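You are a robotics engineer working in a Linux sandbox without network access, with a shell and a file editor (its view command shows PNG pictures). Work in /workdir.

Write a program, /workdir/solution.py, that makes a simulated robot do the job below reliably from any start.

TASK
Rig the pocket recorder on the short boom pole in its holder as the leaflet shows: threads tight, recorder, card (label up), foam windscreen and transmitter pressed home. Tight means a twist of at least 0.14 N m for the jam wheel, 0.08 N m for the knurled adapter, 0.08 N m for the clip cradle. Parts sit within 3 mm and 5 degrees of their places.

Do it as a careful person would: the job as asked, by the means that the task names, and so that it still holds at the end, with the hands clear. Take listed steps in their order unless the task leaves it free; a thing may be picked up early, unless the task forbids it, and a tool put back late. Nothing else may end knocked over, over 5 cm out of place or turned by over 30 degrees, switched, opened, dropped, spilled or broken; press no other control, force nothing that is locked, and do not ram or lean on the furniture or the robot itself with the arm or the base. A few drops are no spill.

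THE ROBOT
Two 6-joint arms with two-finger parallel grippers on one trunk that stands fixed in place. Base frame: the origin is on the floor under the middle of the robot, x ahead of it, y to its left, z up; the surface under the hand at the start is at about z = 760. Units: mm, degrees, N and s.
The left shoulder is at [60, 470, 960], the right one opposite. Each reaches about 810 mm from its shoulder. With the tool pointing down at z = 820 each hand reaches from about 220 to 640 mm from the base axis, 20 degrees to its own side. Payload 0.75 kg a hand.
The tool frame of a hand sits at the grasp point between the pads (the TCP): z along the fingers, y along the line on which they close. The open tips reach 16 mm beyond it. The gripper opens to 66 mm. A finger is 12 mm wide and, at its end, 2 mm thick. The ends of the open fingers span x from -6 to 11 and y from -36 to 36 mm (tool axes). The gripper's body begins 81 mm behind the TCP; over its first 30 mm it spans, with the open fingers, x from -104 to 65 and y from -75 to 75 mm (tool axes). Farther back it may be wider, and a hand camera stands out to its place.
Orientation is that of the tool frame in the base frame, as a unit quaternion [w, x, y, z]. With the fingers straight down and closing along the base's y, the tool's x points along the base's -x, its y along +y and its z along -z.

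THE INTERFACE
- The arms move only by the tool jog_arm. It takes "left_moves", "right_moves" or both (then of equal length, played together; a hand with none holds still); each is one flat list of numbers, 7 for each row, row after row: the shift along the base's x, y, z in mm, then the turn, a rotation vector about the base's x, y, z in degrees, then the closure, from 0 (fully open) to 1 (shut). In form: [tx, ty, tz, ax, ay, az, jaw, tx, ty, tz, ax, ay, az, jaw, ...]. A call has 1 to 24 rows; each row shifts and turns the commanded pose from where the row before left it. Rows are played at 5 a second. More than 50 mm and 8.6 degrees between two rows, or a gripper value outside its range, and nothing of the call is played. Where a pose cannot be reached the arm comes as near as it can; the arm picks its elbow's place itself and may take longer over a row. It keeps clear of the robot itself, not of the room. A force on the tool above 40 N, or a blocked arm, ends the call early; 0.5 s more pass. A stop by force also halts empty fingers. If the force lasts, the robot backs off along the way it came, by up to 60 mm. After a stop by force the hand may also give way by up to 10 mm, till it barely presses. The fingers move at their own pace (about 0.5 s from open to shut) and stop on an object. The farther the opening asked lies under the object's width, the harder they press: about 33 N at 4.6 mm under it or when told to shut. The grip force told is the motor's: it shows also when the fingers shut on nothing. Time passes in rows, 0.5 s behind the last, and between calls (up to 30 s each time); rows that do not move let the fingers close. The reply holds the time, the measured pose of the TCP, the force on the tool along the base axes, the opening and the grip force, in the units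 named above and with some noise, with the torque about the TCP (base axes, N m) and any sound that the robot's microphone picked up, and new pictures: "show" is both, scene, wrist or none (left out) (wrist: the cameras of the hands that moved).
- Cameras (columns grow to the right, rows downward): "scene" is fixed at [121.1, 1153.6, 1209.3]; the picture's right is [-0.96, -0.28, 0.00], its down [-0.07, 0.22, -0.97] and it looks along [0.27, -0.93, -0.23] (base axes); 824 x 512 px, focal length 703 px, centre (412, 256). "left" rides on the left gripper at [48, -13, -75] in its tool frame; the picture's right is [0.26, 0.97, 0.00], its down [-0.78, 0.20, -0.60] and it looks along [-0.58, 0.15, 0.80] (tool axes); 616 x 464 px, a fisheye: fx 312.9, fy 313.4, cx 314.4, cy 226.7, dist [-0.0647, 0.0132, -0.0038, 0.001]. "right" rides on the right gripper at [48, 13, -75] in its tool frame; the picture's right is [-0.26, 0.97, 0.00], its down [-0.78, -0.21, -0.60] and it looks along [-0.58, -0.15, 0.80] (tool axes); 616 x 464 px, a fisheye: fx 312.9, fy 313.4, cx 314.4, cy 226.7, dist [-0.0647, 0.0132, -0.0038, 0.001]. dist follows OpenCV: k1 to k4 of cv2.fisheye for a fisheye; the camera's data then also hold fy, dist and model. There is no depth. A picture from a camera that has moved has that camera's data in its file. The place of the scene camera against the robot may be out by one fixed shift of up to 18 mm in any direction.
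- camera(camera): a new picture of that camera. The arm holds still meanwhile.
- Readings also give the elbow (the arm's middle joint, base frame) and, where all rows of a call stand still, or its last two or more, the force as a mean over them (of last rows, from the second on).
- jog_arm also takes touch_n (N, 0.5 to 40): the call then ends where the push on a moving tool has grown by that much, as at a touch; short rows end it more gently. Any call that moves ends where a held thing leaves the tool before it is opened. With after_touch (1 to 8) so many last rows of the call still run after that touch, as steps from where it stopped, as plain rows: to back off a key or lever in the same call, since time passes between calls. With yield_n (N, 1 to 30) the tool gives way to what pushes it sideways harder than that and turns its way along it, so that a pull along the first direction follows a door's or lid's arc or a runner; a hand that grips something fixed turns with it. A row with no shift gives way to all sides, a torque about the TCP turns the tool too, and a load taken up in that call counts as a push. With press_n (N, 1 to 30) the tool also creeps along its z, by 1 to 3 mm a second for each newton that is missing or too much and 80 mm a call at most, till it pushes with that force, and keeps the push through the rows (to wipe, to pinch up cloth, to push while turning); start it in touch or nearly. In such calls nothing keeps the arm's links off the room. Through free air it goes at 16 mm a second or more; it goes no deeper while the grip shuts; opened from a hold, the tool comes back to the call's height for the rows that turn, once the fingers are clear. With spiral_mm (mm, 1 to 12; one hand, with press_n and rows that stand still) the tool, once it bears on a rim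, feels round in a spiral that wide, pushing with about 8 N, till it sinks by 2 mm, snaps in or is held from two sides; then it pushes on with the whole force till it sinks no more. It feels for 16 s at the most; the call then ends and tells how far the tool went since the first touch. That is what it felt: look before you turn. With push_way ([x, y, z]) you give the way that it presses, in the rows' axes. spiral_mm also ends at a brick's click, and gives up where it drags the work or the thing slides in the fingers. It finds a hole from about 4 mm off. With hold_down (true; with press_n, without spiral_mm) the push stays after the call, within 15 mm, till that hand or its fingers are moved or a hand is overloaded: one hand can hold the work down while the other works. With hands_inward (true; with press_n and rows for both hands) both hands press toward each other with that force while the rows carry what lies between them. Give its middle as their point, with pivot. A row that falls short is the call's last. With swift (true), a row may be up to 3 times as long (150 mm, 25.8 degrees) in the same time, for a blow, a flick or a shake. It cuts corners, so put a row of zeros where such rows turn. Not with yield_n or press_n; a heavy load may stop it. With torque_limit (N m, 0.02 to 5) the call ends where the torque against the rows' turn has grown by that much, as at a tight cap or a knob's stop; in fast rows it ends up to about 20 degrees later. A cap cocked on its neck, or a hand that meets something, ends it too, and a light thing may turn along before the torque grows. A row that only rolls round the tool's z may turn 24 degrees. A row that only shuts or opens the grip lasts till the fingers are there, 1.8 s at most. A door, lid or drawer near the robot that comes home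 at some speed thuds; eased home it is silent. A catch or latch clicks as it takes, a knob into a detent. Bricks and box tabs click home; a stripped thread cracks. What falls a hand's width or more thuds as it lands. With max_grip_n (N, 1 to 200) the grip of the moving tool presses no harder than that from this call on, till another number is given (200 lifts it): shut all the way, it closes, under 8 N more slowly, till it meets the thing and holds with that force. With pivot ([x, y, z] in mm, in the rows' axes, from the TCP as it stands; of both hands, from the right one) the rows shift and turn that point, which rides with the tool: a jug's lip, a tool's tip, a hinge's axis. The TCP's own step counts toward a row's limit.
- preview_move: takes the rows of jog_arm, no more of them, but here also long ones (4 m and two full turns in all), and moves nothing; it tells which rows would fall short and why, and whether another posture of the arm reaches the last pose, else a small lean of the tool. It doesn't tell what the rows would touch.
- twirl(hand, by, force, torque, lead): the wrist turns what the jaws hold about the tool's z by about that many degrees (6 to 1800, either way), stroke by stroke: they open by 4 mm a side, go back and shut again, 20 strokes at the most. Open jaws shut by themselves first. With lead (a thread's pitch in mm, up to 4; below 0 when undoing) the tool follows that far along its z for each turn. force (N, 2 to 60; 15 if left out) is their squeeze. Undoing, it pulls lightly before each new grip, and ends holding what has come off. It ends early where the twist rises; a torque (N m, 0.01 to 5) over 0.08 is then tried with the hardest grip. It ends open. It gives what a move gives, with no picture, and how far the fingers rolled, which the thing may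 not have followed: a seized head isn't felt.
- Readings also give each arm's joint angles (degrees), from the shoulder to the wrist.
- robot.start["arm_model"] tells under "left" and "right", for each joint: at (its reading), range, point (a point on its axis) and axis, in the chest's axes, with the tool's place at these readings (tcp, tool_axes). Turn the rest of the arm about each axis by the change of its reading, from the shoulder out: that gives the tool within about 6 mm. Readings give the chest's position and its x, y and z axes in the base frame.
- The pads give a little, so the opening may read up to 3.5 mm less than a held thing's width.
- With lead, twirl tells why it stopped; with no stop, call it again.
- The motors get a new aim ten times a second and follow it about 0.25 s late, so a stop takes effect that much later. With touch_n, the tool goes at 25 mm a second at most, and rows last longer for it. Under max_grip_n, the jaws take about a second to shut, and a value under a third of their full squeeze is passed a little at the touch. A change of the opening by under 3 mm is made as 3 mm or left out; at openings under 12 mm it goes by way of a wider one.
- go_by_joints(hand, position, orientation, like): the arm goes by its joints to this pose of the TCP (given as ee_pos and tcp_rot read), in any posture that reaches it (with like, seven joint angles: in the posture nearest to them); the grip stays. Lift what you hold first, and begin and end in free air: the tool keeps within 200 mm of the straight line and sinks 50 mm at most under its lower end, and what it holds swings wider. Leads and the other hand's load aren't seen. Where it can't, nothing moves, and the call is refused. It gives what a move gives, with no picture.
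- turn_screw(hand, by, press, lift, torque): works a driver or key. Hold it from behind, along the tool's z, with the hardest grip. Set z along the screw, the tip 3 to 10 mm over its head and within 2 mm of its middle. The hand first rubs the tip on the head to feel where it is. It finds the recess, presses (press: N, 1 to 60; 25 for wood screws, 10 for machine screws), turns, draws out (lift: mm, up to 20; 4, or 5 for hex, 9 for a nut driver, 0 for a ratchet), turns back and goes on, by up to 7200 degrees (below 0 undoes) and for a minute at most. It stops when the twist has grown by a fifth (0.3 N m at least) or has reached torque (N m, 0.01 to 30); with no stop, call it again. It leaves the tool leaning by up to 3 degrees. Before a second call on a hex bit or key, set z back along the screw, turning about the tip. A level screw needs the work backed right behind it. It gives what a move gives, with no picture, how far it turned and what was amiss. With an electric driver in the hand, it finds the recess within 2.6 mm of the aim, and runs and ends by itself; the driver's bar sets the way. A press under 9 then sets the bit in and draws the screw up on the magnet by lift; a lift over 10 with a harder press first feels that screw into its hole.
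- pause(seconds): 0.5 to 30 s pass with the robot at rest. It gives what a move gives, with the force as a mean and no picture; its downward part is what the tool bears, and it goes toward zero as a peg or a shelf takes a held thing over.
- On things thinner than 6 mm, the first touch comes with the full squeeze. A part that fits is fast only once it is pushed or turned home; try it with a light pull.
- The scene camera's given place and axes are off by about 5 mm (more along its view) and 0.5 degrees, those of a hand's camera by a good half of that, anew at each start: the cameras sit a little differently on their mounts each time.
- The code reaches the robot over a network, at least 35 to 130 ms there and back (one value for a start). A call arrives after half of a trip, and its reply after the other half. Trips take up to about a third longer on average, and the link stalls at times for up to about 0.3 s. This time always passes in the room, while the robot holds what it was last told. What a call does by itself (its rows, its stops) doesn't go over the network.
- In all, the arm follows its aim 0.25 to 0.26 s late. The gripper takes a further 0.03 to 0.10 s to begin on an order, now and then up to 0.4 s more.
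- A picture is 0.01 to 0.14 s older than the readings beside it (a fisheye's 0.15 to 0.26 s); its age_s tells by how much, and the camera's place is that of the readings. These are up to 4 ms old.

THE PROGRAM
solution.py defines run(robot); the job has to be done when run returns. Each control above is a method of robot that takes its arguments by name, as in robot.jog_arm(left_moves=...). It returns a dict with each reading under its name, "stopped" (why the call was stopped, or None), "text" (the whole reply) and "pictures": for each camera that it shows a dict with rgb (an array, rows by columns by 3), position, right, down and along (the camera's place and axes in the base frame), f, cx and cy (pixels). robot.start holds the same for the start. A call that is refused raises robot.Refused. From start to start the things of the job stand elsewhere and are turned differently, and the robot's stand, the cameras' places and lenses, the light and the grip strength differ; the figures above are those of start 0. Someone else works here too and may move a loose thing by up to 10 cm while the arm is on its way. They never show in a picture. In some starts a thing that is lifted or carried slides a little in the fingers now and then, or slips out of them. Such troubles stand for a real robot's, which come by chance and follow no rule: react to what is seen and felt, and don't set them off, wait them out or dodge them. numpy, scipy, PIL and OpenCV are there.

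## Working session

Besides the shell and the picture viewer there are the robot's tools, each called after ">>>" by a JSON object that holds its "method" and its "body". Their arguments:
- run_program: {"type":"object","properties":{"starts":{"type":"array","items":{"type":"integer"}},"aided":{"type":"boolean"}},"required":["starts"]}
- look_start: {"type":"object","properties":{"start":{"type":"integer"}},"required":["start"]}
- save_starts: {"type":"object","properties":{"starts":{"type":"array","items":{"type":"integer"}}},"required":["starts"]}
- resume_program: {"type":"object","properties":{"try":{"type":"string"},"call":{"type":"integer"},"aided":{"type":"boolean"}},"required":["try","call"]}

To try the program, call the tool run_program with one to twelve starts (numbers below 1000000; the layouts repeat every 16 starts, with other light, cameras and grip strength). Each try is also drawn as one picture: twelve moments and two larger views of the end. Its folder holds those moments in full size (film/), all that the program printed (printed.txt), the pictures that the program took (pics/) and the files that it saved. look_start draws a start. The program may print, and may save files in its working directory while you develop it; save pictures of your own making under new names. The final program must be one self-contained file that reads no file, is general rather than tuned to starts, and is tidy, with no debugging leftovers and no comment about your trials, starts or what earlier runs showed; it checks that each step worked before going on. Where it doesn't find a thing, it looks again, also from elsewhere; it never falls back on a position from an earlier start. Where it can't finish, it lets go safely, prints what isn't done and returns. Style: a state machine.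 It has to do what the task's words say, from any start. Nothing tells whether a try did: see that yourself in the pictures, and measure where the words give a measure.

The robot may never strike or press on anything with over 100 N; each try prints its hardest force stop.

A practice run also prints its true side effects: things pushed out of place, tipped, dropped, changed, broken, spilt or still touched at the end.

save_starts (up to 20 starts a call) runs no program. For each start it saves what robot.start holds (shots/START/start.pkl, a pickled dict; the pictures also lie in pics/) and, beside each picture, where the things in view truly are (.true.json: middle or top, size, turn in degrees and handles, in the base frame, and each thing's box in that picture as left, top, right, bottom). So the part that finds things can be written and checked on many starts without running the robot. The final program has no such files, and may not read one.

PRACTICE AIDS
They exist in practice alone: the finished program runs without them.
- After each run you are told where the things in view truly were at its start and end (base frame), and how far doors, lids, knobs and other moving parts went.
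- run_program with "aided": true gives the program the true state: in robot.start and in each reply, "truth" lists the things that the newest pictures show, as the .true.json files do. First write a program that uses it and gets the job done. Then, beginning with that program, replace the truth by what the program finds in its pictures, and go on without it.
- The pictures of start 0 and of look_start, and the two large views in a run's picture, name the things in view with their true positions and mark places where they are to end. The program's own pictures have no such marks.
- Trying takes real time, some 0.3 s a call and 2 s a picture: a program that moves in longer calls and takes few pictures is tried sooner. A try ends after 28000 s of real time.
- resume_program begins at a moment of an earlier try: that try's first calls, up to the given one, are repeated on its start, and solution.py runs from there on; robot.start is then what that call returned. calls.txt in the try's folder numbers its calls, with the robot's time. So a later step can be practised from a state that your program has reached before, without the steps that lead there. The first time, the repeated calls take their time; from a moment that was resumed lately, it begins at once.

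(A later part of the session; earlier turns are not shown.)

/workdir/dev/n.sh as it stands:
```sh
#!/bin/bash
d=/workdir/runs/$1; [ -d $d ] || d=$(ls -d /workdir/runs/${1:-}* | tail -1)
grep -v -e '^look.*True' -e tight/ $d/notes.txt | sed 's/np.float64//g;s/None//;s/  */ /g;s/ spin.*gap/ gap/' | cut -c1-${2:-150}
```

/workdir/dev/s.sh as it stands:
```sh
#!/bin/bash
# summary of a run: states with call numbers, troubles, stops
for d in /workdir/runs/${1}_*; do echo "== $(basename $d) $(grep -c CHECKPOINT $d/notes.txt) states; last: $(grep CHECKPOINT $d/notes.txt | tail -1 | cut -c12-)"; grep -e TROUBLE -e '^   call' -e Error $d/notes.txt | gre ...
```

>>> {"method": "run_program", "body": {"starts": [111,112,113,114,115,116,117,118,119,120,121,122], "aided": true}}

```text
start 111: the program ran to its end; ended at 1506 s after 955 calls; force stops 0; side effects: none; picture: runs/058_start111/film.png
truly, at the start (base frame, mm): jam wheel middle [330.0, -239.0, 776.0], turned -105.0 degrees; knurled adapter middle [251.0, -115.0, 780.0], turned 70.0 degrees; clip cradle middle [292.0, 65.0, 790.0], turned -109.0 degrees; pocket recorder middle [406.0, -345.0, 786.0], turned -38.0 degrees; recorder card middle [288.0, -480.0, 789.0], turned -90.0 degrees; foam windscreen middle [438.0, -500.0, 792.0], turned -90.0 degrees; plug-in transmitter middle [275.0, -360.0, 779.0], turned -90.0 degrees; short boom pole middle [438.0, -43.0, 821.0], turned 180.0 degrees; work board middle [363.0, -200.0, 773.0], turned -90.0 degrees; fur windscreen middle [564.0, -240.0, 812.0], turned 11.0 degrees; leaflet middle [622.0, 124.0, 893.0], turned -89.0 degrees; level rocker middle [639.0, -273.0, 837.0], turned to -0.0 degrees (shut 0.0, open 8.0); card flap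 middle [666.0, -283.0, 836.0], turned to 0.9 degrees (shut 0.0, open 140.0); record key middle [661.0, -295.0, 821.0], slid to -0.0 (shut 0.0, open 1.0); audio recorder middle [653.0, -272.0, 801.0], turned 11.0 degrees; play key middle [660.0, -296.0, 801.0], slid to -0.0 (shut 0.0, open 1.0)
truly, at the end (base frame, mm): jam wheel middle [439.0, -200.0, 861.0], turned -14.0 degrees; knurled adapter middle [439.0, -200.0, 878.0], turned 156.0 degrees; clip cradle middle [439.0, -198.0, 902.0], turned 180.0 degrees; pocket recorder middle [439.0, -209.0, 918.0], turned 180.0 degrees; recorder card middle [420.0, -232.0, 919.0], turned 90.0 degrees; foam windscreen middle [438.0, -289.0, 918.0], turned 180.0 degrees; plug-in transmitter middle [439.0, -140.0, 922.0], turned 180.0 degrees; rail clamp middle [570.0, -730.0, 798.0], slid to -0.0 (shut -35.0, open 135.0); clapperboard middle [604.0, 510.0, 770.0], turned -82.0 degrees; work board middle [363.0, -200.0, 773.0], turned -90.0 degrees
truly, parts that move: level rocker turns from 0 (shut) to 8 (open) degrees: -0 at the start, -0 to -0 on the way, -0 at the end; card flap turns from 0 (shut) to 140 (open) degrees: 0.9 at the start, 0.9 to 0.9 on the way, 0.9 at the end; record key slides from 0 (shut) to 1 (open) mm: -0 at the start, -0 to -0 on the way, -0 at the end; play key slides from 0 (shut) to 1 (open) mm: -0 at the start, -0 to -0 on the way, -0 at the end; rail clamp slides from -35 (shut) to 135 (open) mm: -0 at the start, -0 to -0 on the way, -0 at the end; big lock collar turns from 0 (shut) to 120 (open) degrees: 0 at the start, 0 to 0 on the way, 0 at the end; small lock collar turns from 0 (shut) to 120 (open) degrees: 0 at the start, 0 to 0 on the way, 0 at the end; cable tie strap turns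 from 0 (shut) to 80 (open) degrees: -0 at the start, -0 to -0 on the way, -0 at the end
The recorder is rigged.

start 112: the program ran to its end; ended at 1807 s after 1123 calls; force stops 0; side effects: none; picture: runs/058_start112/film.png
truly, at the start (base frame, mm): jam wheel middle [437.0, -171.0, 776.0], turned -14.0 degrees; knurled adapter middle [365.0, 81.0, 780.0], turned -100.0 degrees; clip cradle middle [408.0, 174.0, 790.0], turned -81.0 degrees; pocket recorder middle [422.0, -29.0, 786.0], turned -19.0 degrees; recorder card middle [388.0, -380.0, 789.0], turned -90.0 degrees; foam windscreen middle [538.0, -400.0, 792.0], turned -90.0 degrees; plug-in transmitter middle [375.0, -260.0, 779.0], turned -90.0 degrees; short boom pole middle [538.0, 58.0, 821.0], turned -180.0 degrees; work board middle [463.0, -100.0, 773.0], turned -90.0 degrees; fur windscreen middle [670.0, -180.0, 812.0], turned 12.0 degrees; leaflet middle [723.0, 184.0, 893.0], turned -88.0 degrees; level rocker middle [745.0, -213.0, 837.0], turned to -0.0 degrees (shut 0.0, open 8.0); rail clamp middle [670.0, -630.0, 798.0], slid to -0.0 (shut -35.0, open 135.0); card flap middle [772.0, -223.0, 836.0], turned to 0.9 degrees (shut 0.0, open 140.0); audio recorder middle [759.0, -212.0, 801.0], turned 12.0 degrees
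truly, at the end (base frame, mm): jam wheel middle [539.0, -101.0, 861.0], turned 135.0 degrees; knurled adapter middle [539.0, -101.0, 878.0], turned -117.0 degrees; clip cradle middle [539.0, -98.0, 902.0], turned 179.0 degrees; pocket recorder middle [539.0, -109.0, 918.0], turned 179.0 degrees; recorder card middle [520.0, -132.0, 919.0], turned 89.0 degrees; foam windscreen middle [538.0, -189.0, 918.0], turned 179.0 degrees; plug-in transmitter middle [540.0, -41.0, 922.0], turned 179.0 degrees; rail clamp middle [670.0, -630.0, 798.0], slid to -0.0 (shut -35.0, open 135.0); red wing screw middle [670.0, -687.0, 796.0], turned to 0.0 degrees (shut 0.0, open 120.0)
truly, parts that move: level rocker turns from 0 (shut) to 8 (open) degrees: -0 at the start, -0 to -0 on the way, -0 at the end; rail clamp slides from -35 (shut) to 135 (open) mm: -0 at the start, -0 to -0 on the way, -0 at the end; card flap turns from 0 (shut) to 140 (open) degrees: 0.9 at the start, 0.9 to 0.9 on the way, 0.9 at the end; clapper stick turns from 0 (shut) to 45 (open) degrees: 0 at the start, 0 to 0 on the way, 0 at the end; big lock collar turns from 0 (shut) to 120 (open) degrees: 0 at the start, 0 to 0 on the way, 0 at the end; small lock collar turns from 0 (shut) to 120 (open) degrees: 0 at the start, 0 to 0 on the way, 0 at the end; cable tie strap turns from 0 (shut) to 80 (open) degrees: -0 at the start, -0 to -0 on the way, -0 at the end; lock wheel turns from 0 (shut) to 180 (open) degrees: 0 at the start, 0 to 0 on the way, 0 at the end
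The recorder is rigged.

start 113: the program ran to its end; ended at 1765 s after 1182 calls; force stops 0; side effects: none; picture: runs/058_start113/film.png
truly, at the start (base frame, mm): jam wheel middle [395.0, -178.0, 776.0], turned 3.0 degrees; knurled adapter middle [371.0, 249.0, 780.0], turned 47.0 degrees; clip cradle middle [382.0, 147.0, 791.0], turned 16.0 degrees; pocket recorder middle [455.0, -500.0, 786.0], turned 75.0 degrees; recorder card middle [338.0, -380.0, 789.0], turned -90.0 degrees; foam windscreen middle [488.0, -400.0, 792.0], turned -90.0 degrees; plug-in transmitter middle [325.0, -260.0, 779.0], turned -90.0 degrees; short boom pole middle [488.0, 57.0, 821.0], turned 180.0 degrees; work board middle [413.0, -100.0, 773.0], turned -90.0 degrees; fur windscreen middle [633.0, -142.0, 812.0], turned 12.0 degrees; card flap middle [735.0, -185.0, 836.0], turned to 0.9 degrees (shut 0.0, open 140.0); audio recorder middle [722.0, -174.0, 801.0], turned 12.0 degrees; rail clamp middle [620.0, -630.0, 798.0], slid to -0.0 (shut -35.0, open 135.0); leaflet middle [687.0, 222.0, 893.0], turned -88.0 degrees; recorder cradle middle [746.0, -169.0, 800.0], turned 12.0 degrees; lock wheel middle [739.0, -123.0, 800.0], turned to 0.0 degrees (shut 0.0, open 180.0)
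truly, at the end (base frame, mm): jam wheel middle [489.0, -100.0, 861.0], turned 76.0 degrees; knurled adapter middle [489.0, -100.0, 878.0], turned 166.0 degrees; clip cradle middle [489.0, -98.0, 902.0], turned -179.0 degrees; pocket recorder middle [489.0, -109.0, 918.0], turned -179.0 degrees; recorder card middle [470.0, -132.0, 919.0], turned 90.0 degrees; foam windscreen middle [490.0, -189.0, 918.0], turned -179.0 degrees; plug-in transmitter middle [489.0, -41.0, 922.0], turned -180.0 degrees; rail clamp middle [620.0, -630.0, 798.0], slid to -0.0 (shut -35.0, open 135.0); clapperboard middle [666.0, 608.0, 770.0], turned -81.0 degrees
truly, parts that move: card flap turns from 0 (shut) to 140 (open) degrees: 0.9 at the start, 0.9 to 0.9 on the way, 0.9 at the end; rail clamp slides from -35 (shut) to 135 (open) mm: -0 at the start, -0 to -0 on the way, -0 at the end; lock wheel turns from 0 (shut) to 180 (open) degrees: 0 at the start, 0 to 0 on the way, 0 at the end; clapper stick turns from 0 (shut) to 45 (open) degrees: 0 at the start, 0 to 0 on the way, 0 at the end; cable tie strap turns from 0 (shut) to 80 (open) degrees: -0 at the start, -0 to -0 on the way, -0 at the end; small lock collar turns from 0 (shut) to 120 (open) degrees: 0 at the start, 0 to 0 on the way, 0 at the end; big lock collar turns from 0 (shut) to 120 (open) degrees: 0 at the start, 0 to 0 on the way, 0 at the end; stop key slides from 0 (shut) to 1 (open) mm: -0 at the start, -0 to -0 on the way, -0 at the end
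start the wheel: the fingers missed the wheel
press the transmitter home: the transmitter was not seen in its place
set in the transmitter: the recorder has come loose
The recorder is rigged.

start 114: the program ran to its end; ended at 2054 s after 1277 calls; force stops 0; side effects: none; picture: runs/058_start114/film.png
truly, at the start (base frame, mm): jam wheel middle [328.0, 138.0, 776.0], turned -132.0 degrees; knurled adapter middle [340.0, -85.0, 780.0], turned -173.0 degrees; clip cradle middle [345.0, 280.0, 790.0], turned -90.0 degrees; pocket recorder middle [471.0, -148.0, 786.0], turned 24.0 degrees; recorder card middle [338.0, -280.0, 789.0], turned -90.0 degrees; foam windscreen middle [488.0, -300.0, 792.0], turned -90.0 degrees; plug-in transmitter middle [325.0, -160.0, 779.0], turned -90.0 degrees; short boom pole middle [488.0, 158.0, 821.0], turned -180.0 degrees; work board middle [413.0, 0.0, 773.0], turned -90.0 degrees
truly, at the end (base frame, mm): jam wheel middle [489.0, 0.0, 861.0], turned -161.0 degrees; knurled adapter middle [489.0, 0.0, 878.0], turned 17.0 degrees; clip cradle middle [489.0, 3.0, 902.0], turned -180.0 degrees; pocket recorder middle [489.0, -8.0, 918.0], turned 180.0 degrees; foam windscreen middle [489.0, -88.0, 918.0], turned 180.0 degrees; plug-in transmitter middle [490.0, 60.0, 922.0], turned 180.0 degrees; rail clamp middle [620.0, -530.0, 798.0], slid to -0.0 (shut -35.0, open 135.0); desk stand clutch middle [660.0, -760.0, 886.0], turned to 0.0 degrees (shut 0.0, open 120.0); desk stand column middle [660.0, -760.0, 868.0], slid to -0.0 (shut 0.0, open 65.0)
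truly, parts that move: rail clamp slides from -35 (shut) to 135 (open) mm: -0 at the start, -0 to -0 on the way, -0 at the end; red wing screw turns from 0 (shut) to 120 (open) degrees: 0 at the start, 0 to 0 on the way, 0 at the end; desk stand clutch turns from 0 (shut) to 120 (open) degrees: 0 at the start, 0 to 0 on the way, 0 at the end; desk stand column slides from 0 (shut) to 65 (open) mm: -0 at the start, -0 to -0 on the way, -0 at the end; big lock collar turns from 0 (shut) to 120 (open) degrees: 0 at the start, 0 to 0 on the way, 0 at the end; small lock collar turns from 0 (shut) to 120 (open) degrees: 0 at the start, 0 to 0 on the way, 0 at the end; cable tie strap turns from 0 (shut) to 80 (open) degrees: -0 at the start, -0 to -0 on the way, -0 at the end; level rocker turns from 0 (shut) to 8 (open) degrees: -0 at the start, -0 to -0 on the way, -0 at the end
The recorder is rigged.

start 115: the program ran to its end; ended at 1419 s after 909 calls; force stops 0; side effects: none; picture: runs/058_start115/film.png
truly, at the start (base frame, mm): jam wheel middle [368.0, -124.0, 776.0], turned 106.0 degrees; knurled adapter middle [397.0, -190.0, 780.0], turned 5.0 degrees; clip cradle middle [360.0, 206.0, 791.0], turned -140.0 degrees; pocket recorder middle [391.0, -541.0, 786.0], turned 76.0 degrees; recorder card middle [338.0, -430.0, 789.0], turned -90.0 degrees; foam windscreen middle [488.0, -450.0, 792.0], turned -90.0 degrees; plug-in transmitter middle [325.0, -310.0, 779.0], turned -90.0 degrees; short boom pole middle [488.0, 7.0, 821.0], turned 180.0 degrees; work board middle [413.0, -150.0, 773.0], turned -90.0 degrees; fur windscreen middle [657.0, -197.0, 812.0], turned 14.0 degrees; leaflet middle [698.0, 169.0, 893.0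], turned -86.0 degrees
truly, at the end (base frame, mm): jam wheel middle [489.0, -150.0, 861.0], turned -15.0 degrees; knurled adapter middle [489.0, -150.0, 878.0], turned -74.0 degrees; clip cradle middle [489.0, -147.0, 902.0], turned -180.0 degrees; pocket recorder middle [489.0, -158.0, 918.0], turned 180.0 degrees; recorder card middle [470.0, -182.0, 919.0], turned 90.0 degrees; foam windscreen middle [489.0, -239.0, 918.0], turned 180.0 degrees; plug-in transmitter middle [490.0, -90.0, 922.0], turned 180.0 degrees; rail clamp middle [620.0, -680.0, 798.0], slid to -0.0 (shut -35.0, open 135.0); red wing screw middle [620.0, -737.0, 796.0], turned to 0.0 degrees (shut 0.0, open 120.0); clapperboard middle [663.0, 554.0, 770.0], turned -79.0 degrees
truly, parts that move: rail clamp slides from -35 (shut) to 135 (open) mm: -0 at the start, -0 to -0 on the way, -0 at the end; red wing screw turns from 0 (shut) to 120 (open) degrees: 0 at the start, 0 to 0 on the way, 0 at the end; big lock collar turns from 0 (shut) to 120 (open) degrees: 0 at the start, 0 to 0 on the way, 0 at the end; small lock collar turns from 0 (shut) to 120 (open) degrees: 0 at the start, 0 to 0 on the way, 0 at the end; cable tie strap turns from 0 (shut) to 80 (open) degrees: -0 at the start, -0 to -0 on the way, -0 at the end; lock wheel turns from 0 (shut) to 180 (open) degrees: 0 at the start, 0 to 0 on the way, 0 at the end; record key slides from 0 (shut) to 1 (open) mm: -0 at the start, -0 to -0 on the way, -0 at the end; play key slides from 0 (shut) to 1 (open) mm: -0 at the start, -0 to -0 on the way, -0 at the end
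The recorder is rigged.

start 116: the program ran to its end; ended at 1689 s after 1047 calls; force stops 0; side effects: none; picture: runs/058_start116/film.png
truly, at the start (base frame, mm): jam wheel middle [335.0, 183.0, 776.0], turned -141.0 degrees; knurled adapter middle [260.0, 136.0, 780.0], turned 18.0 degrees; clip cradle middle [276.0, 324.0, 791.0], turned -11.0 degrees; pocket recorder middle [414.0, -220.0, 786.0], turned 142.0 degrees; recorder card middle [288.0, -330.0, 789.0], turned -90.0 degrees; foam windscreen middle [438.0, -350.0, 792.0], turned -90.0 degrees; plug-in transmitter middle [275.0, -210.0, 779.0], turned -90.0 degrees; short boom pole middle [438.0, 108.0, 821.0], turned -180.0 degrees; work board middle [363.0, -50.0, 773.0], turned -90.0 degrees; leaflet middle [624.0, 291.0, 893.0], turned -88.0 degrees; fur windscreen middle [570.0, -73.0, 812.0], turned 12.0 degrees; card flap middle [672.0, -116.0, 836.0], turned to 0.9 degrees (shut 0.0, open 140.0); audio recorder middle [659.0, -105.0, 801.0], turned 12.0 degrees; cable tie strap middle [718.0, 30.0, 806.0], turned to -0.0 degrees (shut 0.0, open 80.0); microphone cable middle [714.0, 1.0, 810.0]; small lock collar middle [734.0, 60.0, 796.0], turned to 0.0 degrees (shut 0.0, open 120.0)
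truly, at the end (base frame, mm): jam wheel middle [440.0, -49.0, 861.0], turned -171.0 degrees; knurled adapter middle [440.0, -50.0, 878.0], turned -14.0 degrees; clip cradle middle [440.0, -47.0, 902.0], turned 180.0 degrees; pocket recorder middle [440.0, -58.0, 918.0], turned 180.0 degrees; recorder card middle [421.0, -81.0, 919.0], turned 90.0 degrees; foam windscreen middle [439.0, -138.0, 918.0], turned 180.0 degrees; plug-in transmitter middle [440.0, 10.0, 922.0], turned 180.0 degrees; rail clamp middle [570.0, -580.0, 798.0], slid to -0.0 (shut -35.0, open 135.0); desk stand clutch middle [610.0, -810.0, 886.0], turned to 0.0 degrees (shut 0.0, open 120.0); desk stand column middle [610.0, -810.0, 868.0], slid to -0.0 (shut 0.0, open 65.0); leaflet middle [624.0, 291.0, 893.0], turned -88.0 degrees
truly, parts that move: card flap turns from 0 (shut) to 140 (open) degrees: 0.9 at the start, 0.9 to 0.9 on the way, 0.9 at the end; cable tie strap turns from 0 (shut) to 80 (open) degrees: -0 at the start, -0 to -0 on the way, -0 at the end; small lock collar turns from 0 (shut) to 120 (open) degrees: 0 at the start, 0 to 0 on the way, 0 at the end; rail clamp slides from -35 (shut) to 135 (open) mm: -0 at the start, -0 to -0 on the way, -0 at the end; desk stand clutch turns from 0 (shut) to 120 (open) degrees: 0 at the start, 0 to 0 on the way, 0 at the end; desk stand column slides from 0 (shut) to 65 (open) mm: -0 at the start, -0 to -0 on the way, -0 at the end; lock wheel turns from 0 (shut) to 180 (open) degrees: 0 at the start, 0 to 0 on the way, 0 at the end; level rocker turns from 0 (shut) to 8 (open) degrees: -0 at the start, -0 to -0 on the way, -0 at the end
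The recorder is rigged.

start 117: the program ran to its end; ended at 2268 s after 1458 calls; force stops 0; side effects: none; picture: runs/058_start117/film.png
truly, at the start (base frame, mm): jam wheel middle [310.0, 80.0, 776.0], turned -45.0 degrees; knurled adapter middle [401.0, 350.0, 780.0], turned 24.0 degrees; clip cradle middle [346.0, 280.0, 790.0], turned -90.0 degrees; pocket recorder middle [344.0, -36.0, 786.0], turned -72.0 degrees; recorder card middle [338.0, -280.0, 789.0], turned -90.0 degrees; foam windscreen middle [488.0, -300.0, 792.0], turned -90.0 degrees; plug-in transmitter middle [325.0, -160.0, 779.0], turned -90.0 degrees; short boom pole middle [488.0, 157.0, 821.0], turned 180.0 degrees; work board middle [413.0, 0.0, 773.0], turned -90.0 degrees; fur windscreen middle [615.0, -88.0, 812.0], turned 10.0 degrees; level rocker middle [688.0, -123.0, 837.0], turned to -0.0 degrees (shut 0.0, open 8.0); leaflet middle [680.0, 275.0, 893.0], turned -90.0 degrees; card flap middle [715.0, -133.0, 836.0], turned to 0.9 degrees (shut 0.0, open 140.0); audio recorder middle [703.0, -122.0, 801.0], turned 10.0 degrees; record key middle [710.0, -146.0, 821.0], slid to -0.0 (shut 0.0, open 1.0); play key middle [709.0, -146.0, 801.0], slid to -0.0 (shut 0.0, open 1.0)
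truly, at the end (base frame, mm): jam wheel middle [490.0, 1.0, 861.0], turned -77.0 degrees; knurled adapter middle [490.0, 1.0, 878.0], turned 15.0 degrees; clip cradle middle [490.0, 4.0, 902.0], turned 179.0 degrees; pocket recorder middle [490.0, -7.0, 918.0], turned 178.0 degrees; recorder card middle [472.0, -30.0, 919.0], turned 88.0 degrees; foam windscreen middle [488.0, -88.0, 918.0], turned 178.0 degrees; plug-in transmitter middle [492.0, 61.0, 922.0], turned 178.0 degrees; rail clamp middle [620.0, -530.0, 798.0], slid to -0.0 (shut -35.0, open 135.0); desk stand clutch middle [660.0, -760.0, 886.0], turned to 0.0 degrees (shut 0.0, open 120.0); desk stand column middle [660.0, -760.0, 868.0], slid to -0.0 (shut 0.0, open 65.0)
truly, parts that move: level rocker turns from 0 (shut) to 8 (open) degrees: -0 at the start, -0 to -0 on the way, -0 at the end; card flap turns from 0 (shut) to 140 (open) degrees: 0.9 at the start, 0.9 to 0.9 on the way, 0.9 at the end; record key slides from 0 (shut) to 1 (open) mm: -0 at the start, -0 to -0 on the way, -0 at the end; play key slides from 0 (shut) to 1 (open) mm: -0 at the start, -0 to -0 on the way, -0 at the end; rail clamp slides from -35 (shut) to 135 (open) mm: -0 at the start, -0 to -0 on the way, -0 at the end; desk stand clutch turns from 0 (shut) to 120 (open) degrees: 0 at the start, 0 to 0 on the way, 0 at the end; desk stand column slides from 0 (shut) to 65 (open) mm: -0 at the start, -0 to -0 on the way, -0 at the end; big lock collar turns from 0 (shut) to 120 (open) degrees: 0 at the start, 0 to 0 on the way, 0 at the end
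press the card home: the card is not home
set on the foam: the foam did not go into its place
The recorder is rigged.

start 118: the program ran to its end; ended at 1412 s after 945 calls; force stops 0; side effects: none; picture: runs/058_start118/film.png
truly, at the start (base frame, mm): jam wheel middle [323.0, -220.0, 776.0], turned -96.0 degrees; knurled adapter middle [352.0, 64.0, 780.0], turned 8.0 degrees; clip cradle middle [359.0, 142.0, 790.0], turned -86.0 degrees; pocket recorder middle [469.0, -306.0, 786.0], turned 23.0 degrees; recorder card middle [338.0, -430.0, 789.0], turned -90.0 degrees; foam windscreen middle [488.0, -450.0, 792.0], turned -90.0 degrees; plug-in transmitter middle [325.0, -310.0, 779.0], turned -90.0 degrees; short boom pole middle [488.0, 8.0, 821.0], turned -180.0 degrees; work board middle [413.0, -150.0, 773.0], turned -90.0 degrees; fur windscreen middle [625.0, -177.0, 812.0], turned 11.0 degrees; leaflet middle [684.0, 187.0, 893.0], turned -89.0 degrees; rail clamp middle [620.0, -680.0, 798.0], slid to -0.0 (shut -35.0, open 135.0)
truly, at the end (base frame, mm): jam wheel middle [490.0, -150.0, 861.0], turned 143.0 degrees; knurled adapter middle [490.0, -150.0, 878.0], turned -178.0 degrees; clip cradle middle [490.0, -147.0, 902.0], turned -180.0 degrees; pocket recorder middle [490.0, -158.0, 918.0], turned 180.0 degrees; recorder card middle [471.0, -182.0, 919.0], turned 90.0 degrees; foam windscreen middle [489.0, -238.0, 918.0], turned 180.0 degrees; plug-in transmitter middle [490.0, -90.0, 922.0], turned 180.0 degrees; rail clamp middle [620.0, -680.0, 798.0], slid to -0.0 (shut -35.0, open 135.0); clapperboard middle [668.0, 573.0, 770.0], turned -82.0 degrees
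truly, parts that move: rail clamp slides from -35 (shut) to 135 (open) mm: -0 at the start, -0 to -0 on the way, -0 at the end; red wing screw turns from 0 (shut) to 120 (open) degrees: 0 at the start, 0 to 0 on the way, 0 at the end; cable tie strap turns from 0 (shut) to 80 (open) degrees: -0 at the start, -0 to -0 on the way, -0 at the end; small lock collar turns from 0 (shut) to 120 (open) degrees: 0 at the start, 0 to 0 on the way, 0 at the end; big lock collar turns from 0 (shut) to 120 (open) degrees: 0 at the start, 0 to 0 on the way, 0 at the end; level rocker turns from 0 (shut) to 8 (open) degrees: -0 at the start, -0 to -0 on the way, -0 at the end; lock wheel turns from 0 (shut) to 180 (open) degrees: 0 at the start, 0 to 0 on the way, 0 at the end; desk stand clutch turns from 0 (shut) to 120 (open) degrees: 0 at the start, 0 to 0 on the way, 0 at the end
The recorder is rigged.

start 119: the program ran to its end; ended at 1595 s after 1021 calls; force stops 0; side effects: none; picture: runs/058_start119/film.png
truly, at the start (base frame, mm): jam wheel middle [325.0, 307.0, 776.0], turned -74.0 degrees; knurled adapter middle [328.0, 252.0, 780.0], turned -84.0 degrees; clip cradle middle [361.0, 25.0, 791.0], turned 137.0 degrees; pocket recorder middle [416.0, -212.0, 786.0], turned -152.0 degrees; recorder card middle [338.0, -330.0, 789.0], turned -90.0 degrees; foam windscreen middle [488.0, -350.0, 792.0], turned -90.0 degrees; plug-in transmitter middle [325.0, -210.0, 779.0], turned -90.0 degrees; work board middle [413.0, -50.0, 773.0], turned -90.0 degrees; fur windscreen middle [617.0, -95.0, 812.0], turned 10.0 degrees; short boom pole middle [488.0, 107.0, 821.0], turned 180.0 degrees; level rocker middle [690.0, -130.0, 837.0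], turned to -0.0 degrees (shut 0.0, open 8.0); card flap middle [718.0, -140.0, 836.0], turned to 0.9 degrees (shut 0.0, open 140.0); audio recorder middle [705.0, -129.0, 801.0], turned 10.0 degrees; lock wheel middle [723.0, -78.0, 800.0], turned to 0.0 degrees (shut 0.0, open 180.0); recorder cradle middle [729.0, -124.0, 800.0], turned 11.0 degrees
truly, at the end (base frame, mm): jam wheel middle [489.0, -50.0, 861.0], turned -161.0 degrees; knurled adapter middle [489.0, -50.0, 878.0], turned 130.0 degrees; clip cradle middle [489.0, -47.0, 902.0], turned -180.0 degrees; pocket recorder middle [489.0, -58.0, 918.0], turned -180.0 degrees; recorder card middle [470.0, -82.0, 919.0], turned 90.0 degrees; foam windscreen middle [489.0, -139.0, 918.0], turned -180.0 degrees; plug-in transmitter middle [489.0, 10.0, 922.0], turned -180.0 degrees; rail clamp middle [620.0, -580.0, 798.0], slid to -0.0 (shut -35.0, open 135.0); red wing screw middle [620.0, -637.0, 796.0], turned to 0.0 degrees (shut 0.0, open 120.0); desk stand clutch middle [660.0, -810.0, 886.0], turned to 0.0 degrees (shut 0.0, open 120.0); desk stand column middle [660.0, -810.0, 868.0], slid to -0.0 (shut 0.0, open 65.0)
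truly, parts that move: level rocker turns from 0 (shut) to 8 (open) degrees: -0 at the start, -0 to -0 on the way, -0 at the end; card flap turns from 0 (shut) to 140 (open) degrees: 0.9 at the start, 0.9 to 0.9 on the way, 0.9 at the end; lock wheel turns from 0 (shut) to 180 (open) degrees: 0 at the start, 0 to 0 on the way, 0 at the end; rail clamp slides from -35 (shut) to 135 (open) mm: -0 at the start, -0 to -0 on the way, -0 at the end; red wing screw turns from 0 (shut) to 120 (open) degrees: 0 at the start, 0 to 0 on the way, 0 at the end; desk stand clutch turns from 0 (shut) to 120 (open) degrees: 0 at the start, 0 to 0 on the way, 0 at the end; desk stand column slides from 0 (shut) to 65 (open) mm: -0 at the start, -0 to -0 on the way, -0 at the end; cable tie strap turns from 0 (shut) to 80 (open) degrees: -0 at the start, -0 to -0 on the way, -0 at the end
The recorder is rigged.

start 120: the program ran to its end; ended at 1556 s after 1006 calls; force stops 0; side effects: none; picture: runs/058_start120/film.png
truly, at the start (base frame, mm): jam wheel middle [312.0, 169.0, 776.0], turned -129.0 degrees; knurled adapter middle [401.0, 97.0, 780.0], turned -113.0 degrees; clip cradle middle [356.0, 303.0, 791.0], turned -153.0 degrees; pocket recorder middle [449.0, -101.0, 786.0], turned -105.0 degrees; recorder card middle [338.0, -180.0, 789.0], turned -90.0 degrees; foam windscreen middle [488.0, -200.0, 792.0], turned -90.0 degrees; plug-in transmitter middle [325.0, -60.0, 779.0], turned -90.0 degrees; short boom pole middle [488.0, 257.0, 821.0], turned 180.0 degrees; work board middle [413.0, 100.0, 773.0], turned -90.0 degrees; fur windscreen middle [652.0, 57.0, 812.0], turned 14.0 degrees
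truly, at the end (base frame, mm): jam wheel middle [490.0, 99.0, 861.0], turned 116.0 degrees; knurled adapter middle [490.0, 99.0, 878.0], turned -62.0 degrees; clip cradle middle [490.0, 101.0, 902.0], turned -180.0 degrees; pocket recorder middle [490.0, 90.0, 918.0], turned -179.0 degrees; recorder card middle [472.0, 67.0, 919.0], turned 90.0 degrees; foam windscreen middle [491.0, 10.0, 918.0], turned -179.0 degrees; plug-in transmitter middle [490.0, 158.0, 922.0], turned -179.0 degrees; desk stand clutch middle [660.0, -660.0, 886.0], turned to 0.0 degrees (shut 0.0, open 120.0); red wing screw middle [620.0, -487.0, 796.0], turned to 0.0 degrees (shut 0.0, open 120.0); desk stand column middle [660.0, -660.0, 868.0], slid to -0.0 (shut 0.0, open 65.0); rail clamp middle [620.0, -430.0, 798.0], slid to -0.0 (shut -35.0, open 135.0); short boom pole middle [490.0, 256.0, 821.0], turned -180.0 degrees; leaflet middle [690.0, 424.0, 893.0], turned -86.0 degrees; desk stand middle [660.0, -660.0, 816.0], turned -90.0 degrees
truly, parts that move: red wing screw turns from 0 (shut) to 120 (open) degrees: 0 at the start, 0 to 0 on the way, 0 at the end; clapper stick turns from 0 (shut) to 45 (open) degrees: 0 at the start, 0 to 0 on the way, 0 at the end; desk stand clutch turns from 0 (shut) to 120 (open) degrees: 0 at the start, 0 to 0 on the way, 0 at the end; desk stand column slides from 0 (shut) to 65 (open) mm: -0 at the start, -0 to -0 on the way, -0 at the end; rail clamp slides from -35 (shut) to 135 (open) mm: -0 at the start, -0 to -0 on the way, -0 at the end; cable tie strap turns from 0 (shut) to 80 (open) degrees: -0 at the start, -0 to -0 on the way, -0 at the end; small lock collar turns from 0 (shut) to 120 (open) degrees: 0 at the start, 0 to 0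 on the way, 0 at the end; big lock collar turns from 0 (shut) to 120 (open) degrees: 0 at the start, 0 to 0 on the way, 0 at the end
The recorder is rigged.

start 121: the program ran to its end; ended at 1578 s after 993 calls; force stops 0; side effects: none; picture: runs/058_start121/film.png
truly, at the start (base frame, mm): jam wheel middle [324.0, -268.0, 776.0], turned 143.0 degrees; knurled adapter middle [305.0, -195.0, 780.0], turned 99.0 degrees; clip cradle middle [312.0, 143.0, 791.0], turned -40.0 degrees; pocket recorder middle [398.0, -386.0, 786.0], turned 71.0 degrees; recorder card middle [288.0, -480.0, 789.0], turned -90.0 degrees; foam windscreen middle [438.0, -500.0, 792.0], turned -90.0 degrees; plug-in transmitter middle [275.0, -360.0, 779.0], turned -90.0 degrees; short boom pole middle [438.0, -42.0, 821.0], turned -180.0 degrees; work board middle [363.0, -200.0, 773.0], turned -90.0 degrees; fur windscreen middle [565.0, -288.0, 812.0], turned 10.0 degrees; leaflet middle [630.0, 75.0, 893.0], turned -90.0 degrees; card flap middle [665.0, -333.0, 836.0], turned to 0.9 degrees (shut 0.0, open 140.0); audio recorder middle [653.0, -322.0, 801.0], turned 10.0 degrees; lock wheel middle [671.0, -271.0, 800.0], turned to 0.0 degrees (shut 0.0, open 180.0); recorder cradle middle [677.0, -317.0, 800.0], turned 10.0 degrees
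truly, at the end (base frame, mm): jam wheel middle [440.0, -200.0, 861.0], turned 23.0 degrees; knurled adapter middle [440.0, -200.0, 878.0], turned 142.0 degrees; clip cradle middle [440.0, -197.0, 902.0], turned -180.0 degrees; pocket recorder middle [440.0, -208.0, 918.0], turned -180.0 degrees; recorder card middle [421.0, -232.0, 919.0], turned 90.0 degrees; foam windscreen middle [440.0, -288.0, 918.0], turned -180.0 degrees; plug-in transmitter middle [440.0, -140.0, 922.0], turned -180.0 degrees; rail clamp middle [570.0, -730.0, 798.0], slid to -0.0 (shut -35.0, open 135.0); fur windscreen middle [565.0, -288.0, 812.0], turned 10.0 degrees; level rocker middle [638.0, -322.0, 837.0], turned to -0.0 degrees (shut 0.0, open 8.0); record key middle [660.0, -345.0, 821.0], slid to -0.0 (shut 0.0, open 1.0); work board middle [363.0, -200.0, 773.0], turned -90.0 degrees
truly, parts that move: card flap turns from 0 (shut) to 140 (open) degrees: 0.9 at the start, 0.9 to 0.9 on the way, 0.9 at the end; lock wheel turns from 0 (shut) to 180 (open) degrees: 0 at the start, 0 to 0 on the way, 0 at the end; rail clamp slides from -35 (shut) to 135 (open) mm: -0 at the start, -0 to -0 on the way, -0 at the end; cable tie strap turns from 0 (shut) to 80 (open) degrees: -0 at the start, -0 to -0 on the way, -0 at the end; record key slides from 0 (shut) to 1 (open) mm: -0 at the start, -0 to -0 on the way, -0 at the end; play key slides from 0 (shut) to 1 (open) mm: -0 at the start, -0 to -0 on the way, -0 at the end; stop key slides from 0 (shut) to 1 (open) mm: -0 at the start, -0 to -0 on the way, -0 at the end; desk stand clutch turns from 0 (shut) to 120 (open) degrees: 0 at the start, 0 to 0 on the way, 0 at the end
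press the card home: the card is not home
The recorder is rigged.

start 122: the program ran to its end; ended at 1366 s after 945 calls; force stops 0; side effects: none; picture: runs/058_start122/film.png
truly, at the start (base frame, mm): jam wheel middle [312.0, -226.0, 776.0], turned -165.0 degrees; knurled adapter middle [267.0, -158.0, 780.0], turned 52.0 degrees; clip cradle middle [338.0, 187.0, 791.0], turned 3.0 degrees; pocket recorder middle [373.0, -333.0, 786.0], turned -9.0 degrees; recorder card middle [288.0, -430.0, 789.0], turned -90.0 degrees; foam windscreen middle [438.0, -450.0, 792.0], turned -90.0 degrees; plug-in transmitter middle [275.0, -310.0, 779.0], turned -90.0 degrees; short boom pole middle [438.0, 8.0, 821.0], turned -180.0 degrees; work board middle [363.0, -150.0, 773.0], turned -90.0 degrees; fur windscreen middle [565.0, -225.0, 812.0], turned 11.0 degrees; leaflet middle [625.0, 139.0, 893.0], turned -89.0 degrees; card flap middle [666.0, -269.0, 836.0], turned to 0.9 degrees (shut 0.0, open 140.0); record key middle [661.0, -281.0, 821.0], slid to -0.0 (shut 0.0, open 1.0); audio recorder middle [654.0, -258.0, 801.0], turned 11.0 degrees; play key middle [661.0, -281.0, 801.0], slid to -0.0 (shut 0.0, open 1.0); stop key middle [660.0, -281.0, 781.0], slid to -0.0 (shut 0.0, open 1.0)
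truly, at the end (base frame, mm): jam wheel middle [439.0, -150.0, 861.0], turned 56.0 degrees; knurled adapter middle [439.0, -150.0, 878.0], turned 172.0 degrees; clip cradle middle [439.0, -147.0, 902.0], turned -180.0 degrees; pocket recorder middle [439.0, -158.0, 918.0], turned -180.0 degrees; foam windscreen middle [439.0, -239.0, 918.0], turned -180.0 degrees; plug-in transmitter middle [439.0, -90.0, 922.0], turned -180.0 degrees; rail clamp middle [570.0, -680.0, 798.0], slid to -0.0 (shut -35.0, open 135.0); red wing screw middle [570.0, -737.0, 796.0], turned to 0.0 degrees (shut 0.0, open 120.0); clapperboard middle [609.0, 525.0, 770.0], turned -82.0 degrees
truly, parts that move: card flap turns from 0 (shut) to 140 (open) degrees: 0.9 at the start, 0.9 to 0.9 on the way, 0.9 at the end; record key slides from 0 (shut) to 1 (open) mm: -0 at the start, -0 to -0 on the way, -0 at the end; play key slides from 0 (shut) to 1 (open) mm: -0 at the start, -0 to -0 on the way, -0 at the end; stop key slides from 0 (shut) to 1 (open) mm: -0 at the start, -0 to -0 on the way, -0 at the end; rail clamp slides from -35 (shut) to 135 (open) mm: -0 at the start, -0 to -0 on the way, -0 at the end; red wing screw turns from 0 (shut) to 120 (open) degrees: 0 at the start, 0 to 0 on the way, 0 at the end; clapper stick turns from 0 (shut) to 45 (open) degrees: 0 at the start, 0 to 0 on the way, 0 at the end; cable tie strap turns from 0 (shut) to 80 (open) degrees: -0 at the start, -0 to -0 on the way, -0 at the end
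The recorder is rigged.
```

```bash
cd /workdir/dev; ./s.sh 058; ./n.sh 058_start113 200 | sed -n '/set in the transmitter/,$p' | head -150
```

```text
== 058_start111 16 states; last: 928 leave the rig tight
== 058_start112 16 states; last: 1097 leave the rig tight
== 058_start113 26 states; last: 1157 leave the rig tight
TROUBLE 61 start the wheel the fingers missed the wheel 
   call 936 jog_arm None ['heard: pop']
   call 947 jog_arm None ['heard: thud']
TROUBLE 970 press the transmitter home the transmitter was not seen in its place 
TROUBLE 975 set in the transmitter the recorder has come loose 
== 058_start114 16 states; last: 1252 leave the rig tight
== 058_start115 16 states; last: 883 leave the rig tight
== 058_start116 16 states; last: 1022 leave the rig tight
== 058_start117 19 states; last: 1432 leave the rig tight
TROUBLE 1068 press the card home the card is not home 
TROUBLE 1164 set on the foam the foam did not go into its place 
== 058_start118 16 states; last: 922 leave the rig tight
== 058_start119 16 states; last: 997 leave the rig tight
== 058_start120 16 states; last: 981 leave the rig tight
== 058_start121 18 states; last: 968 leave the rig tight
TROUBLE 765 press the card home the card is not home 
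== 058_start122 16 states; last: 921 leave the rig tight
CHECKPOINT 896 set in the transmitter
find transmitter 241 (array([ -61.7, -160.5, 8.1]), array([0., 1., 0.]), 0.87, 'TRUTH [-0.6 -0.6 0.3] tilt 89/90')
plug [[2.7, 8.6], [0.2, 0.5]]
plan transmitter right grip [ 0. -0.9 0.5] [0. 0.5 0.9] 20.0 direct 
refit transmitter [ 0.6 -0.3 0. 0. -0.6 0.2] 0.62 1.0 TRUTH [-0.7 -0.8 0. ] tilt 89/90
take transmitter [ 0.5 0.3 0.2 -0.4 0.3 -0.2] [ 3. 2.1 -1.6]
inspect transmitter [-0.4 -0.2 0.1 -0.7 0.6 -0.1] 0.8 0.67 18.9 TRUTH [-0.5 -0.4 -0.2] tilt 89/90
inspect transmitter [ 0.1 0.4 -0.2 0.5 -0.1 -0.1] 0.71 0.66 18.9 TRUTH [0.5 0.4 1.2] tilt 90/91
sight [-0.3 -0. 0.8 -0.1 0. 0.1] 0.66 0.34
inspect transmitter [ 0.2 -0.8 0. -1.4 -0.4 0. ] 0.74 0.67 18.9 TRUTH [ 0.3 -0.2 0.5] tilt 88/91
sight [ 0.1 0.8 -0.7 0. 0. -0. ] 0.82 0.31
inspect transmitter [ 0.1 -0.2 0.1 -0.8 -0.2 -0. ] 0.69 0.67 18.9 TRUTH [0.5 0.7 0.9] tilt 89/93
sight [-0.1 -0.1 -0.1 -0. 0. -0.1] 0.84 0.41
near 930 [ 0.1 -4.5 17. 1. -0.4 -0. ] F [7.6 5.4 1.1] 18.9
enter 0 0 931 [-0.1 0.6 13.5 2. -0.3 -0.2] F [-4.1 -3.7 -3.9] 18.9
enter 0 0 932 [-0.4 0.3 13.5 2. -0.3 -0.2] F [7.2 6.4 0.4] 18.9
enter 0.9 0 933 [-0.3 0.3 13.2 2.1 -0.3 -0.2] F [ 1.8 2. -1.3] 18.9
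enter 3 0 934 [-0.5 -0. 13. 2.2 -0.2 -0.3] F [-0.3 3.5 -2.2] 18.9
enter 3 1 935 [-0.4 -1.3 12.1 2.2 -0.5 0. ] F [ 5.5 7.5 -0.1] 18.9
 call 936 jog_arm ['heard: pop']
enter 3 1 936 [ 0.3 -0.3 10.4 2.2 -0.1 0.6] F [3.8 6.2 1.6] 18.9
enter 3 1 937 [ 1. 1.1 8.9 -0.2 0.1 0.3] F [ 9.1 11.3 0.3] 18.9
inspect transmitter [-0. -0.2 -0. -0.6 -0.1 -0. ] 0.69 0.59 18.9 TRUTH [ 0.6 -0.2 0.3] tilt 89/93
 TRUE plug-in transmitter [487.0, -31.0, 924.0] -179.0 93
CHECKPOINT 940 press the transmitter home
press 1.5 941 8.9 [ 0.7 0. -1.4] F [10.2 11.2 0.6] 18.9
press 2.5 942 7.9 [ 0.7 0. -3.4] F [-3.7 -0.1 -2.4] 18.9
press 2.5 943 8.3 [ 0.5 0. -1. ] F [ 8.4 11.8 1.9] 18.9
press 3.5 944 7.9 [ 0.9 0. -1. ] F [ 1.3 6.7 -0.5] 18.9
press 4.5 945 7.8 [ 0.6 0. -1.2] F [ 8.1 12.6 1. ] 18.9
 call 947 jog_arm ['heard: thud']
recorder [-0.8 -0.9 1.9 -2.2 1.8 0. ] -178.7 0.72 stack [75.1 0.5] 0.51
fit transmitter [-0. 0. -2. -0. -0. 0.] 0.0
fit transmitter [-0. 0. -2. -0. -0. 0.] 0.0
TROUBLE 970 press the transmitter home the transmitter was not seen in its place 
 TRUE clip cradle [488.0, -98.0, 902.0] -179.0 0
 TRUE plug-in transmitter [433.0, -27.0, 789.0] -114.0 110
CHECKPOINT 975 set in the transmitter
TROUBLE 975 set in the transmitter the recorder has come loose 
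 TRUE plug-in transmitter [433.0, -27.0, 789.0] -114.0 110
CHECKPOINT 980 set in the recorder
 TRUE pocket recorder [488.0, -109.0, 920.0] -179.0 3
CHECKPOINT 981 press the recorder home
recorder [-0.5 -0.7 1.4 -2.1 2.2 0. ] -178.7 0.69 stack [75.8 0.9] 0.77
refit recorder [ 0.2 0.2 0.5 0.1 -0.2 -0.3] 0.81 0.93 TRUTH [ 1. -12.4 -0. ] tilt 2/3
take recorder [ 1. -1.2 0.2 -0.2 -0.5 -0.2] [-2.7 -1. -0.3]
lined 1004 [-0.1 -0.8 1.4 -0.4 0.9 -0.2] F [-7.2 -6.2 0.9] 51.3
lined 1005 [-0.3 -0.8 1.6 -0.1 1.1 -0.1] F [2.1 2.4 1.2] 51.3
press 1 1006 1.4 [-0.1 -0.8 0. ] F [-10.5 -6.8 -1.4] 51.3
press 3.8 1007 1.1 [-0.3 -1. 0. ] F [6.2 4.8 8.3] 51.3
press 6.6 1008 1.1 [-0.1 -0.5 0. ] F [-7. -3. 2.1] 51.3
press 9.4 1009 0.8 [-0.5 -1. 0. ] F [-5.8 -5.1 12.7] 51.3
press 12.2 1010 0.8 [-0.6 -1.1 0. ] F [ 3.5 1.5 15.8] 51.3
press 15 1011 0.6 [-0.6 -1.1 0. ] F [-5.7 -4.4 15.5] 51.3
 call 1012 jog_arm ['heard: snap']
press 17.8 1012 -0.5 [-0.2 -0.5 0. ] F [-0.7 0.6 21. ] 51.3
recorder [-0.1 -1.4 0.7 -0. 0. 0. ] -178.9 0.66 stack [75.6 0.2] 0.56
 TRUE clip cradle [489.0, -98.0, 902.0] -179.0 0
 TRUE pocket recorder [489.0, -109.0, 918.0] -179.0 0
CHECKPOINT 1022 set in the card
 TRUE recorder card [470.0, -132.0, 919.0] 91.0 90
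CHECKPOINT 1023 press the card home
 TRUE clip cradle [489.0, -98.0, 902.0] -179.0 0
 TRUE recorder card [470.0, -132.0, 919.0] 91.0 90
CHECKPOINT 1024 set on the foam
 TRUE foam windscreen [490.0, -189.0, 918.0] -179.0 90
CHECKPOINT 1025 press the foam home
 TRUE clip cradle [489.0, -98.0, 902.0] -179.0 0
 TRUE foam windscreen [490.0, -189.0, 918.0] -179.0 90
CHECKPOINT 1026 set in the transmitter
refit transmitter [ 1.3 -0. 0. 0. 0.8 0. ] 0.01 0.92 TRUTH [ 50.1 -5.6 140.6] tilt 87/110
find transmitter 239 
find transmitter 239 
find transmitter 7536 (array([41.8, 62.1, 28.4]), array([-0.2, 0.9, -0.4]), 0.68, 'TRUTH [-0.4 0.9 0.7] tilt 111/110')
find transmitter 239 (array([42. , 61.8, 27.1]), array([-0.1, 0.9, -0.3]), 0.62, 'TRUTH [-0.4 0.7 0. ] tilt 109/110')
plug [[6.5, 6.9, 2.5], [1.1, 0.3, 0.4]]
squarely 0.99
front 0.26666666666666666
plan transmitter left grip [ 0. -0.8 -0.6] [ 0. -0.6 0.8] 20.0 direct 
refit transmitter [ 0.1 1.1 -0.5 1.3 -0.4 -1.1] 0.7 1.0 TRUTH [-0.1 0.5 0.7] tilt 110/110
take transmitter [ 1.1 1. 0.5 0.1 -0.5 -0.2] [-3.7 6.4 2.9]
inspect transmitter [-0.2 0.1 -1. -0.2 -0. 0.1] 0.89 0.63 18.9 TRUTH [0.6 0.5 0.2] tilt 110/110
inspect transmitter [-0.2 -0.1 -0.3 0.7 0.2 -0.2] 0.94 0.64 18.9 TRUTH [0.3 1. 0.8] tilt 91/90
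sight [-0.4 -0. 0.1 -0. -0. -0. ] 0.58 0.29
inspect transmitter [-0.2 0.1 0.2 -0. 0.2 -0.2] 0.92 0.64 18.9 TRUTH [0.1 1.1 0.5] tilt 89/89
sight [-0. -0.1 -0.2 0.1 0. -0. ] 0.66 0.36
inspect transmitter [-0.1 -0.1 -0.3 0.1 -0. -0.2] 0.86 0.64 18.9 TRUTH [0.8 0.2 0.8] tilt 92/91
sight [0.2 0. 0.1 0. 0. 0. ] 0.53 0.23
near 1086 [-0.1 0.9 21.5 1.9 0. -0.2] F [-4.9 3.8 0. ] 18.9
enter 0 0 1087 [-2.1 0.3 15.4 4.4 0.9 -0.4] F [ 2.6 -2.9 1.7] 18.9
enter 0 0 1088 [-1.2 0.7 14.6 4.6 0.5 -0.5] F [-1.8 0.7 0.1] 18.9
enter 0 0 1089 [-0.6 0.9 14.7 4.6 0.3 -0.4] F [ 0. -1. 0.2] 18.9
enter 0.9 0 1090 [-1.7 -0.6 16. 4.1 0.4 -0.7] F [-3.2 3.9 -1.1] 18.9
enter 3 0 1091 [ 1.2 1.2 12.8 4.5 0.1 -0.6] F [-1.8 3.7 -0.8] 18.9
enter 3 0 1092 [ 0.2 1.8 12.5 4.3 0.5 -0.8] F [ 0.3 1.5 -1.2] 18.9
enter 3 1 1093 [-0. 0.7 11.7 3.8 0.6 -1.3] F [ 4.1 -1.4 1.7] 18.9
enter 3 1 1094 [-0.4 0.2 9.4 -0.2 -0.1 -0.3] F [-10.4 12. -1.3] 18.9
inspect transmitter [-0.1 0.3 0.3 0.5 0.2 -0.1] 0.72 0.65 18.9 TRUTH [1.1 1. 0.7] tilt 90/88
 TRUE plug-in transmitter [487.0, -31.0, 923.0] -179.0 88
CHECKPOINT 1097 press the transmitter home
press 1.5 1098 6.8 [-0.4 -0. -0. ] F [-10.3 10.2 -1.7] 18.9
press 1.5 1099 6.1 [-0.6 -0. -0. ] F [-13.5 14.3 0.3] 18.9
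press 2.5 1100 4.9 [-0.7 -0. 0.1] F [-14.6 17.9 0. ] 18.9
press 2.5 1101 4.1 [-0.9 -0. -0.1] F [-8.6 14.5 2.3] 18.9
press 2.5 1102 4.0 [-1. -0. 0.1] F [5.6 1.8 7.2] 18.9
press 3.5 1103 3.7 [-1. -0. 0.1] F [-15.7 19.7 0. ] 18.9
press 4.5 1104 3.4 [-0.8 -0. 0.2] F [7.8 1.4 4.7] 18.9
touch right [0. 1. 0.] [ 0. 0. -1.] 4.6997504545071855
look 152 call 1112 right False [ 0.2 0.1 0.1 -0. -0.1 0. ]
refit foam [-1.3 0.2 1.3 -0.3 -0.6 -1.5] 0.56 0.74 TRUTH [-1.3 -0.3 -0.2] tilt 90/90
touched [-0. 2.5 -0.5 -0.4 -0. 0.4] [-0.4 -1.1 0.6]
touched [ 0. 2.3 -0.3 -0.3 0. 0.4] [ 1.2 -1. -0.6]
touch left [-0. -1. 0.] [-0. -0. -1.] 4.6997504545071855
look 153 call 1120 left False [ 0.2 0.1 -0.7 -0.1 0. 0.1]
refit transmitter [ 0.1 -0.1 -1.4 1.5 -0.4 -0.4] 0.73 0.89 TRUTH [ 0.6 -1.6 0.6] tilt 91/91
touched [ 0.3 -4.6 -0.2 -1.6 0.1 1.5] [-0.4 1.8 0.4]
touched [ 0.3 -4.6 -0.2 -1.6 0. 1.5] [1. 0.1 0.2]
between 1126 4.5 [ 0. 1.1 -1.2] [-4.9 -1. 1.6] [-1.1 -4.3 -0.7] [ 4.5 2.8 -0.5]
between 1128 7.0 [-0.2 1. -0.3] [ 0.1 -4.1 2.5] [-0.9 -4.1 -0.8] [-4.2 10.8 2.5]
between 1130 9.5 [-0. 0.9 -0.3] [ 0.8 -8.2 1.1] [-0.8 -3.6 -0.6] [-3.5 12.2 2.2]
between 1132 12.0 [-0. 0.7 -0.4] [ 0.1 -9.5 0.9] [ 0.1 -3.1 -0.6] [-7. 16.1 3. ]
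 call 1133 jog_arm ['heard: snap']
between 1134 14.5 [-0.4 0.5 -1.1] [ -1.2 -12.5 0.4] [ 2.9 0.7 -1.1] [-4.4 18.2 2.7]
recorder [-0.8 -1. 0.1 0.1 0.2 -0. ] -179.7 0.72 stack [75.5 -0.2] 0.72
fit transmitter [ 0.4 0.2 1.2 0.1 -0.4 -1.6] 0.91
 TRUE clip cradle [489.0, -98.0, 902.0] -179.0 0
 TRUE plug-in transmitter [488.0, -41.0, 922.0] -180.0 90
CHECKPOINT 1157 leave the rig tight
crank right lean 20 left 40.609857332910565
crank 1167 16 6.0 2.0 3.4 -1.4 [-8.3 -7.5 -0.8]
crank 1168 10 1.2 2.0 3.4 -1.2 [-17. -17.3 5.4]
crank 1169 8 -0.3 4.5 3.4 -1.3 [-13.5 -12.8 2.4]
crank 1170 9 0.4 7.0 3.6 -1.2 [-13.2 -13.8 3.4]
crank 1171 8 0.3 9.5 3.7 -1.2 [-15.9 -12.6 4.1]
recorder [-0.1 -0.9 0.4 -0.2 -0.3 -0. ] -179.2 0.74 stack [75.8 0.5] 0.52
```

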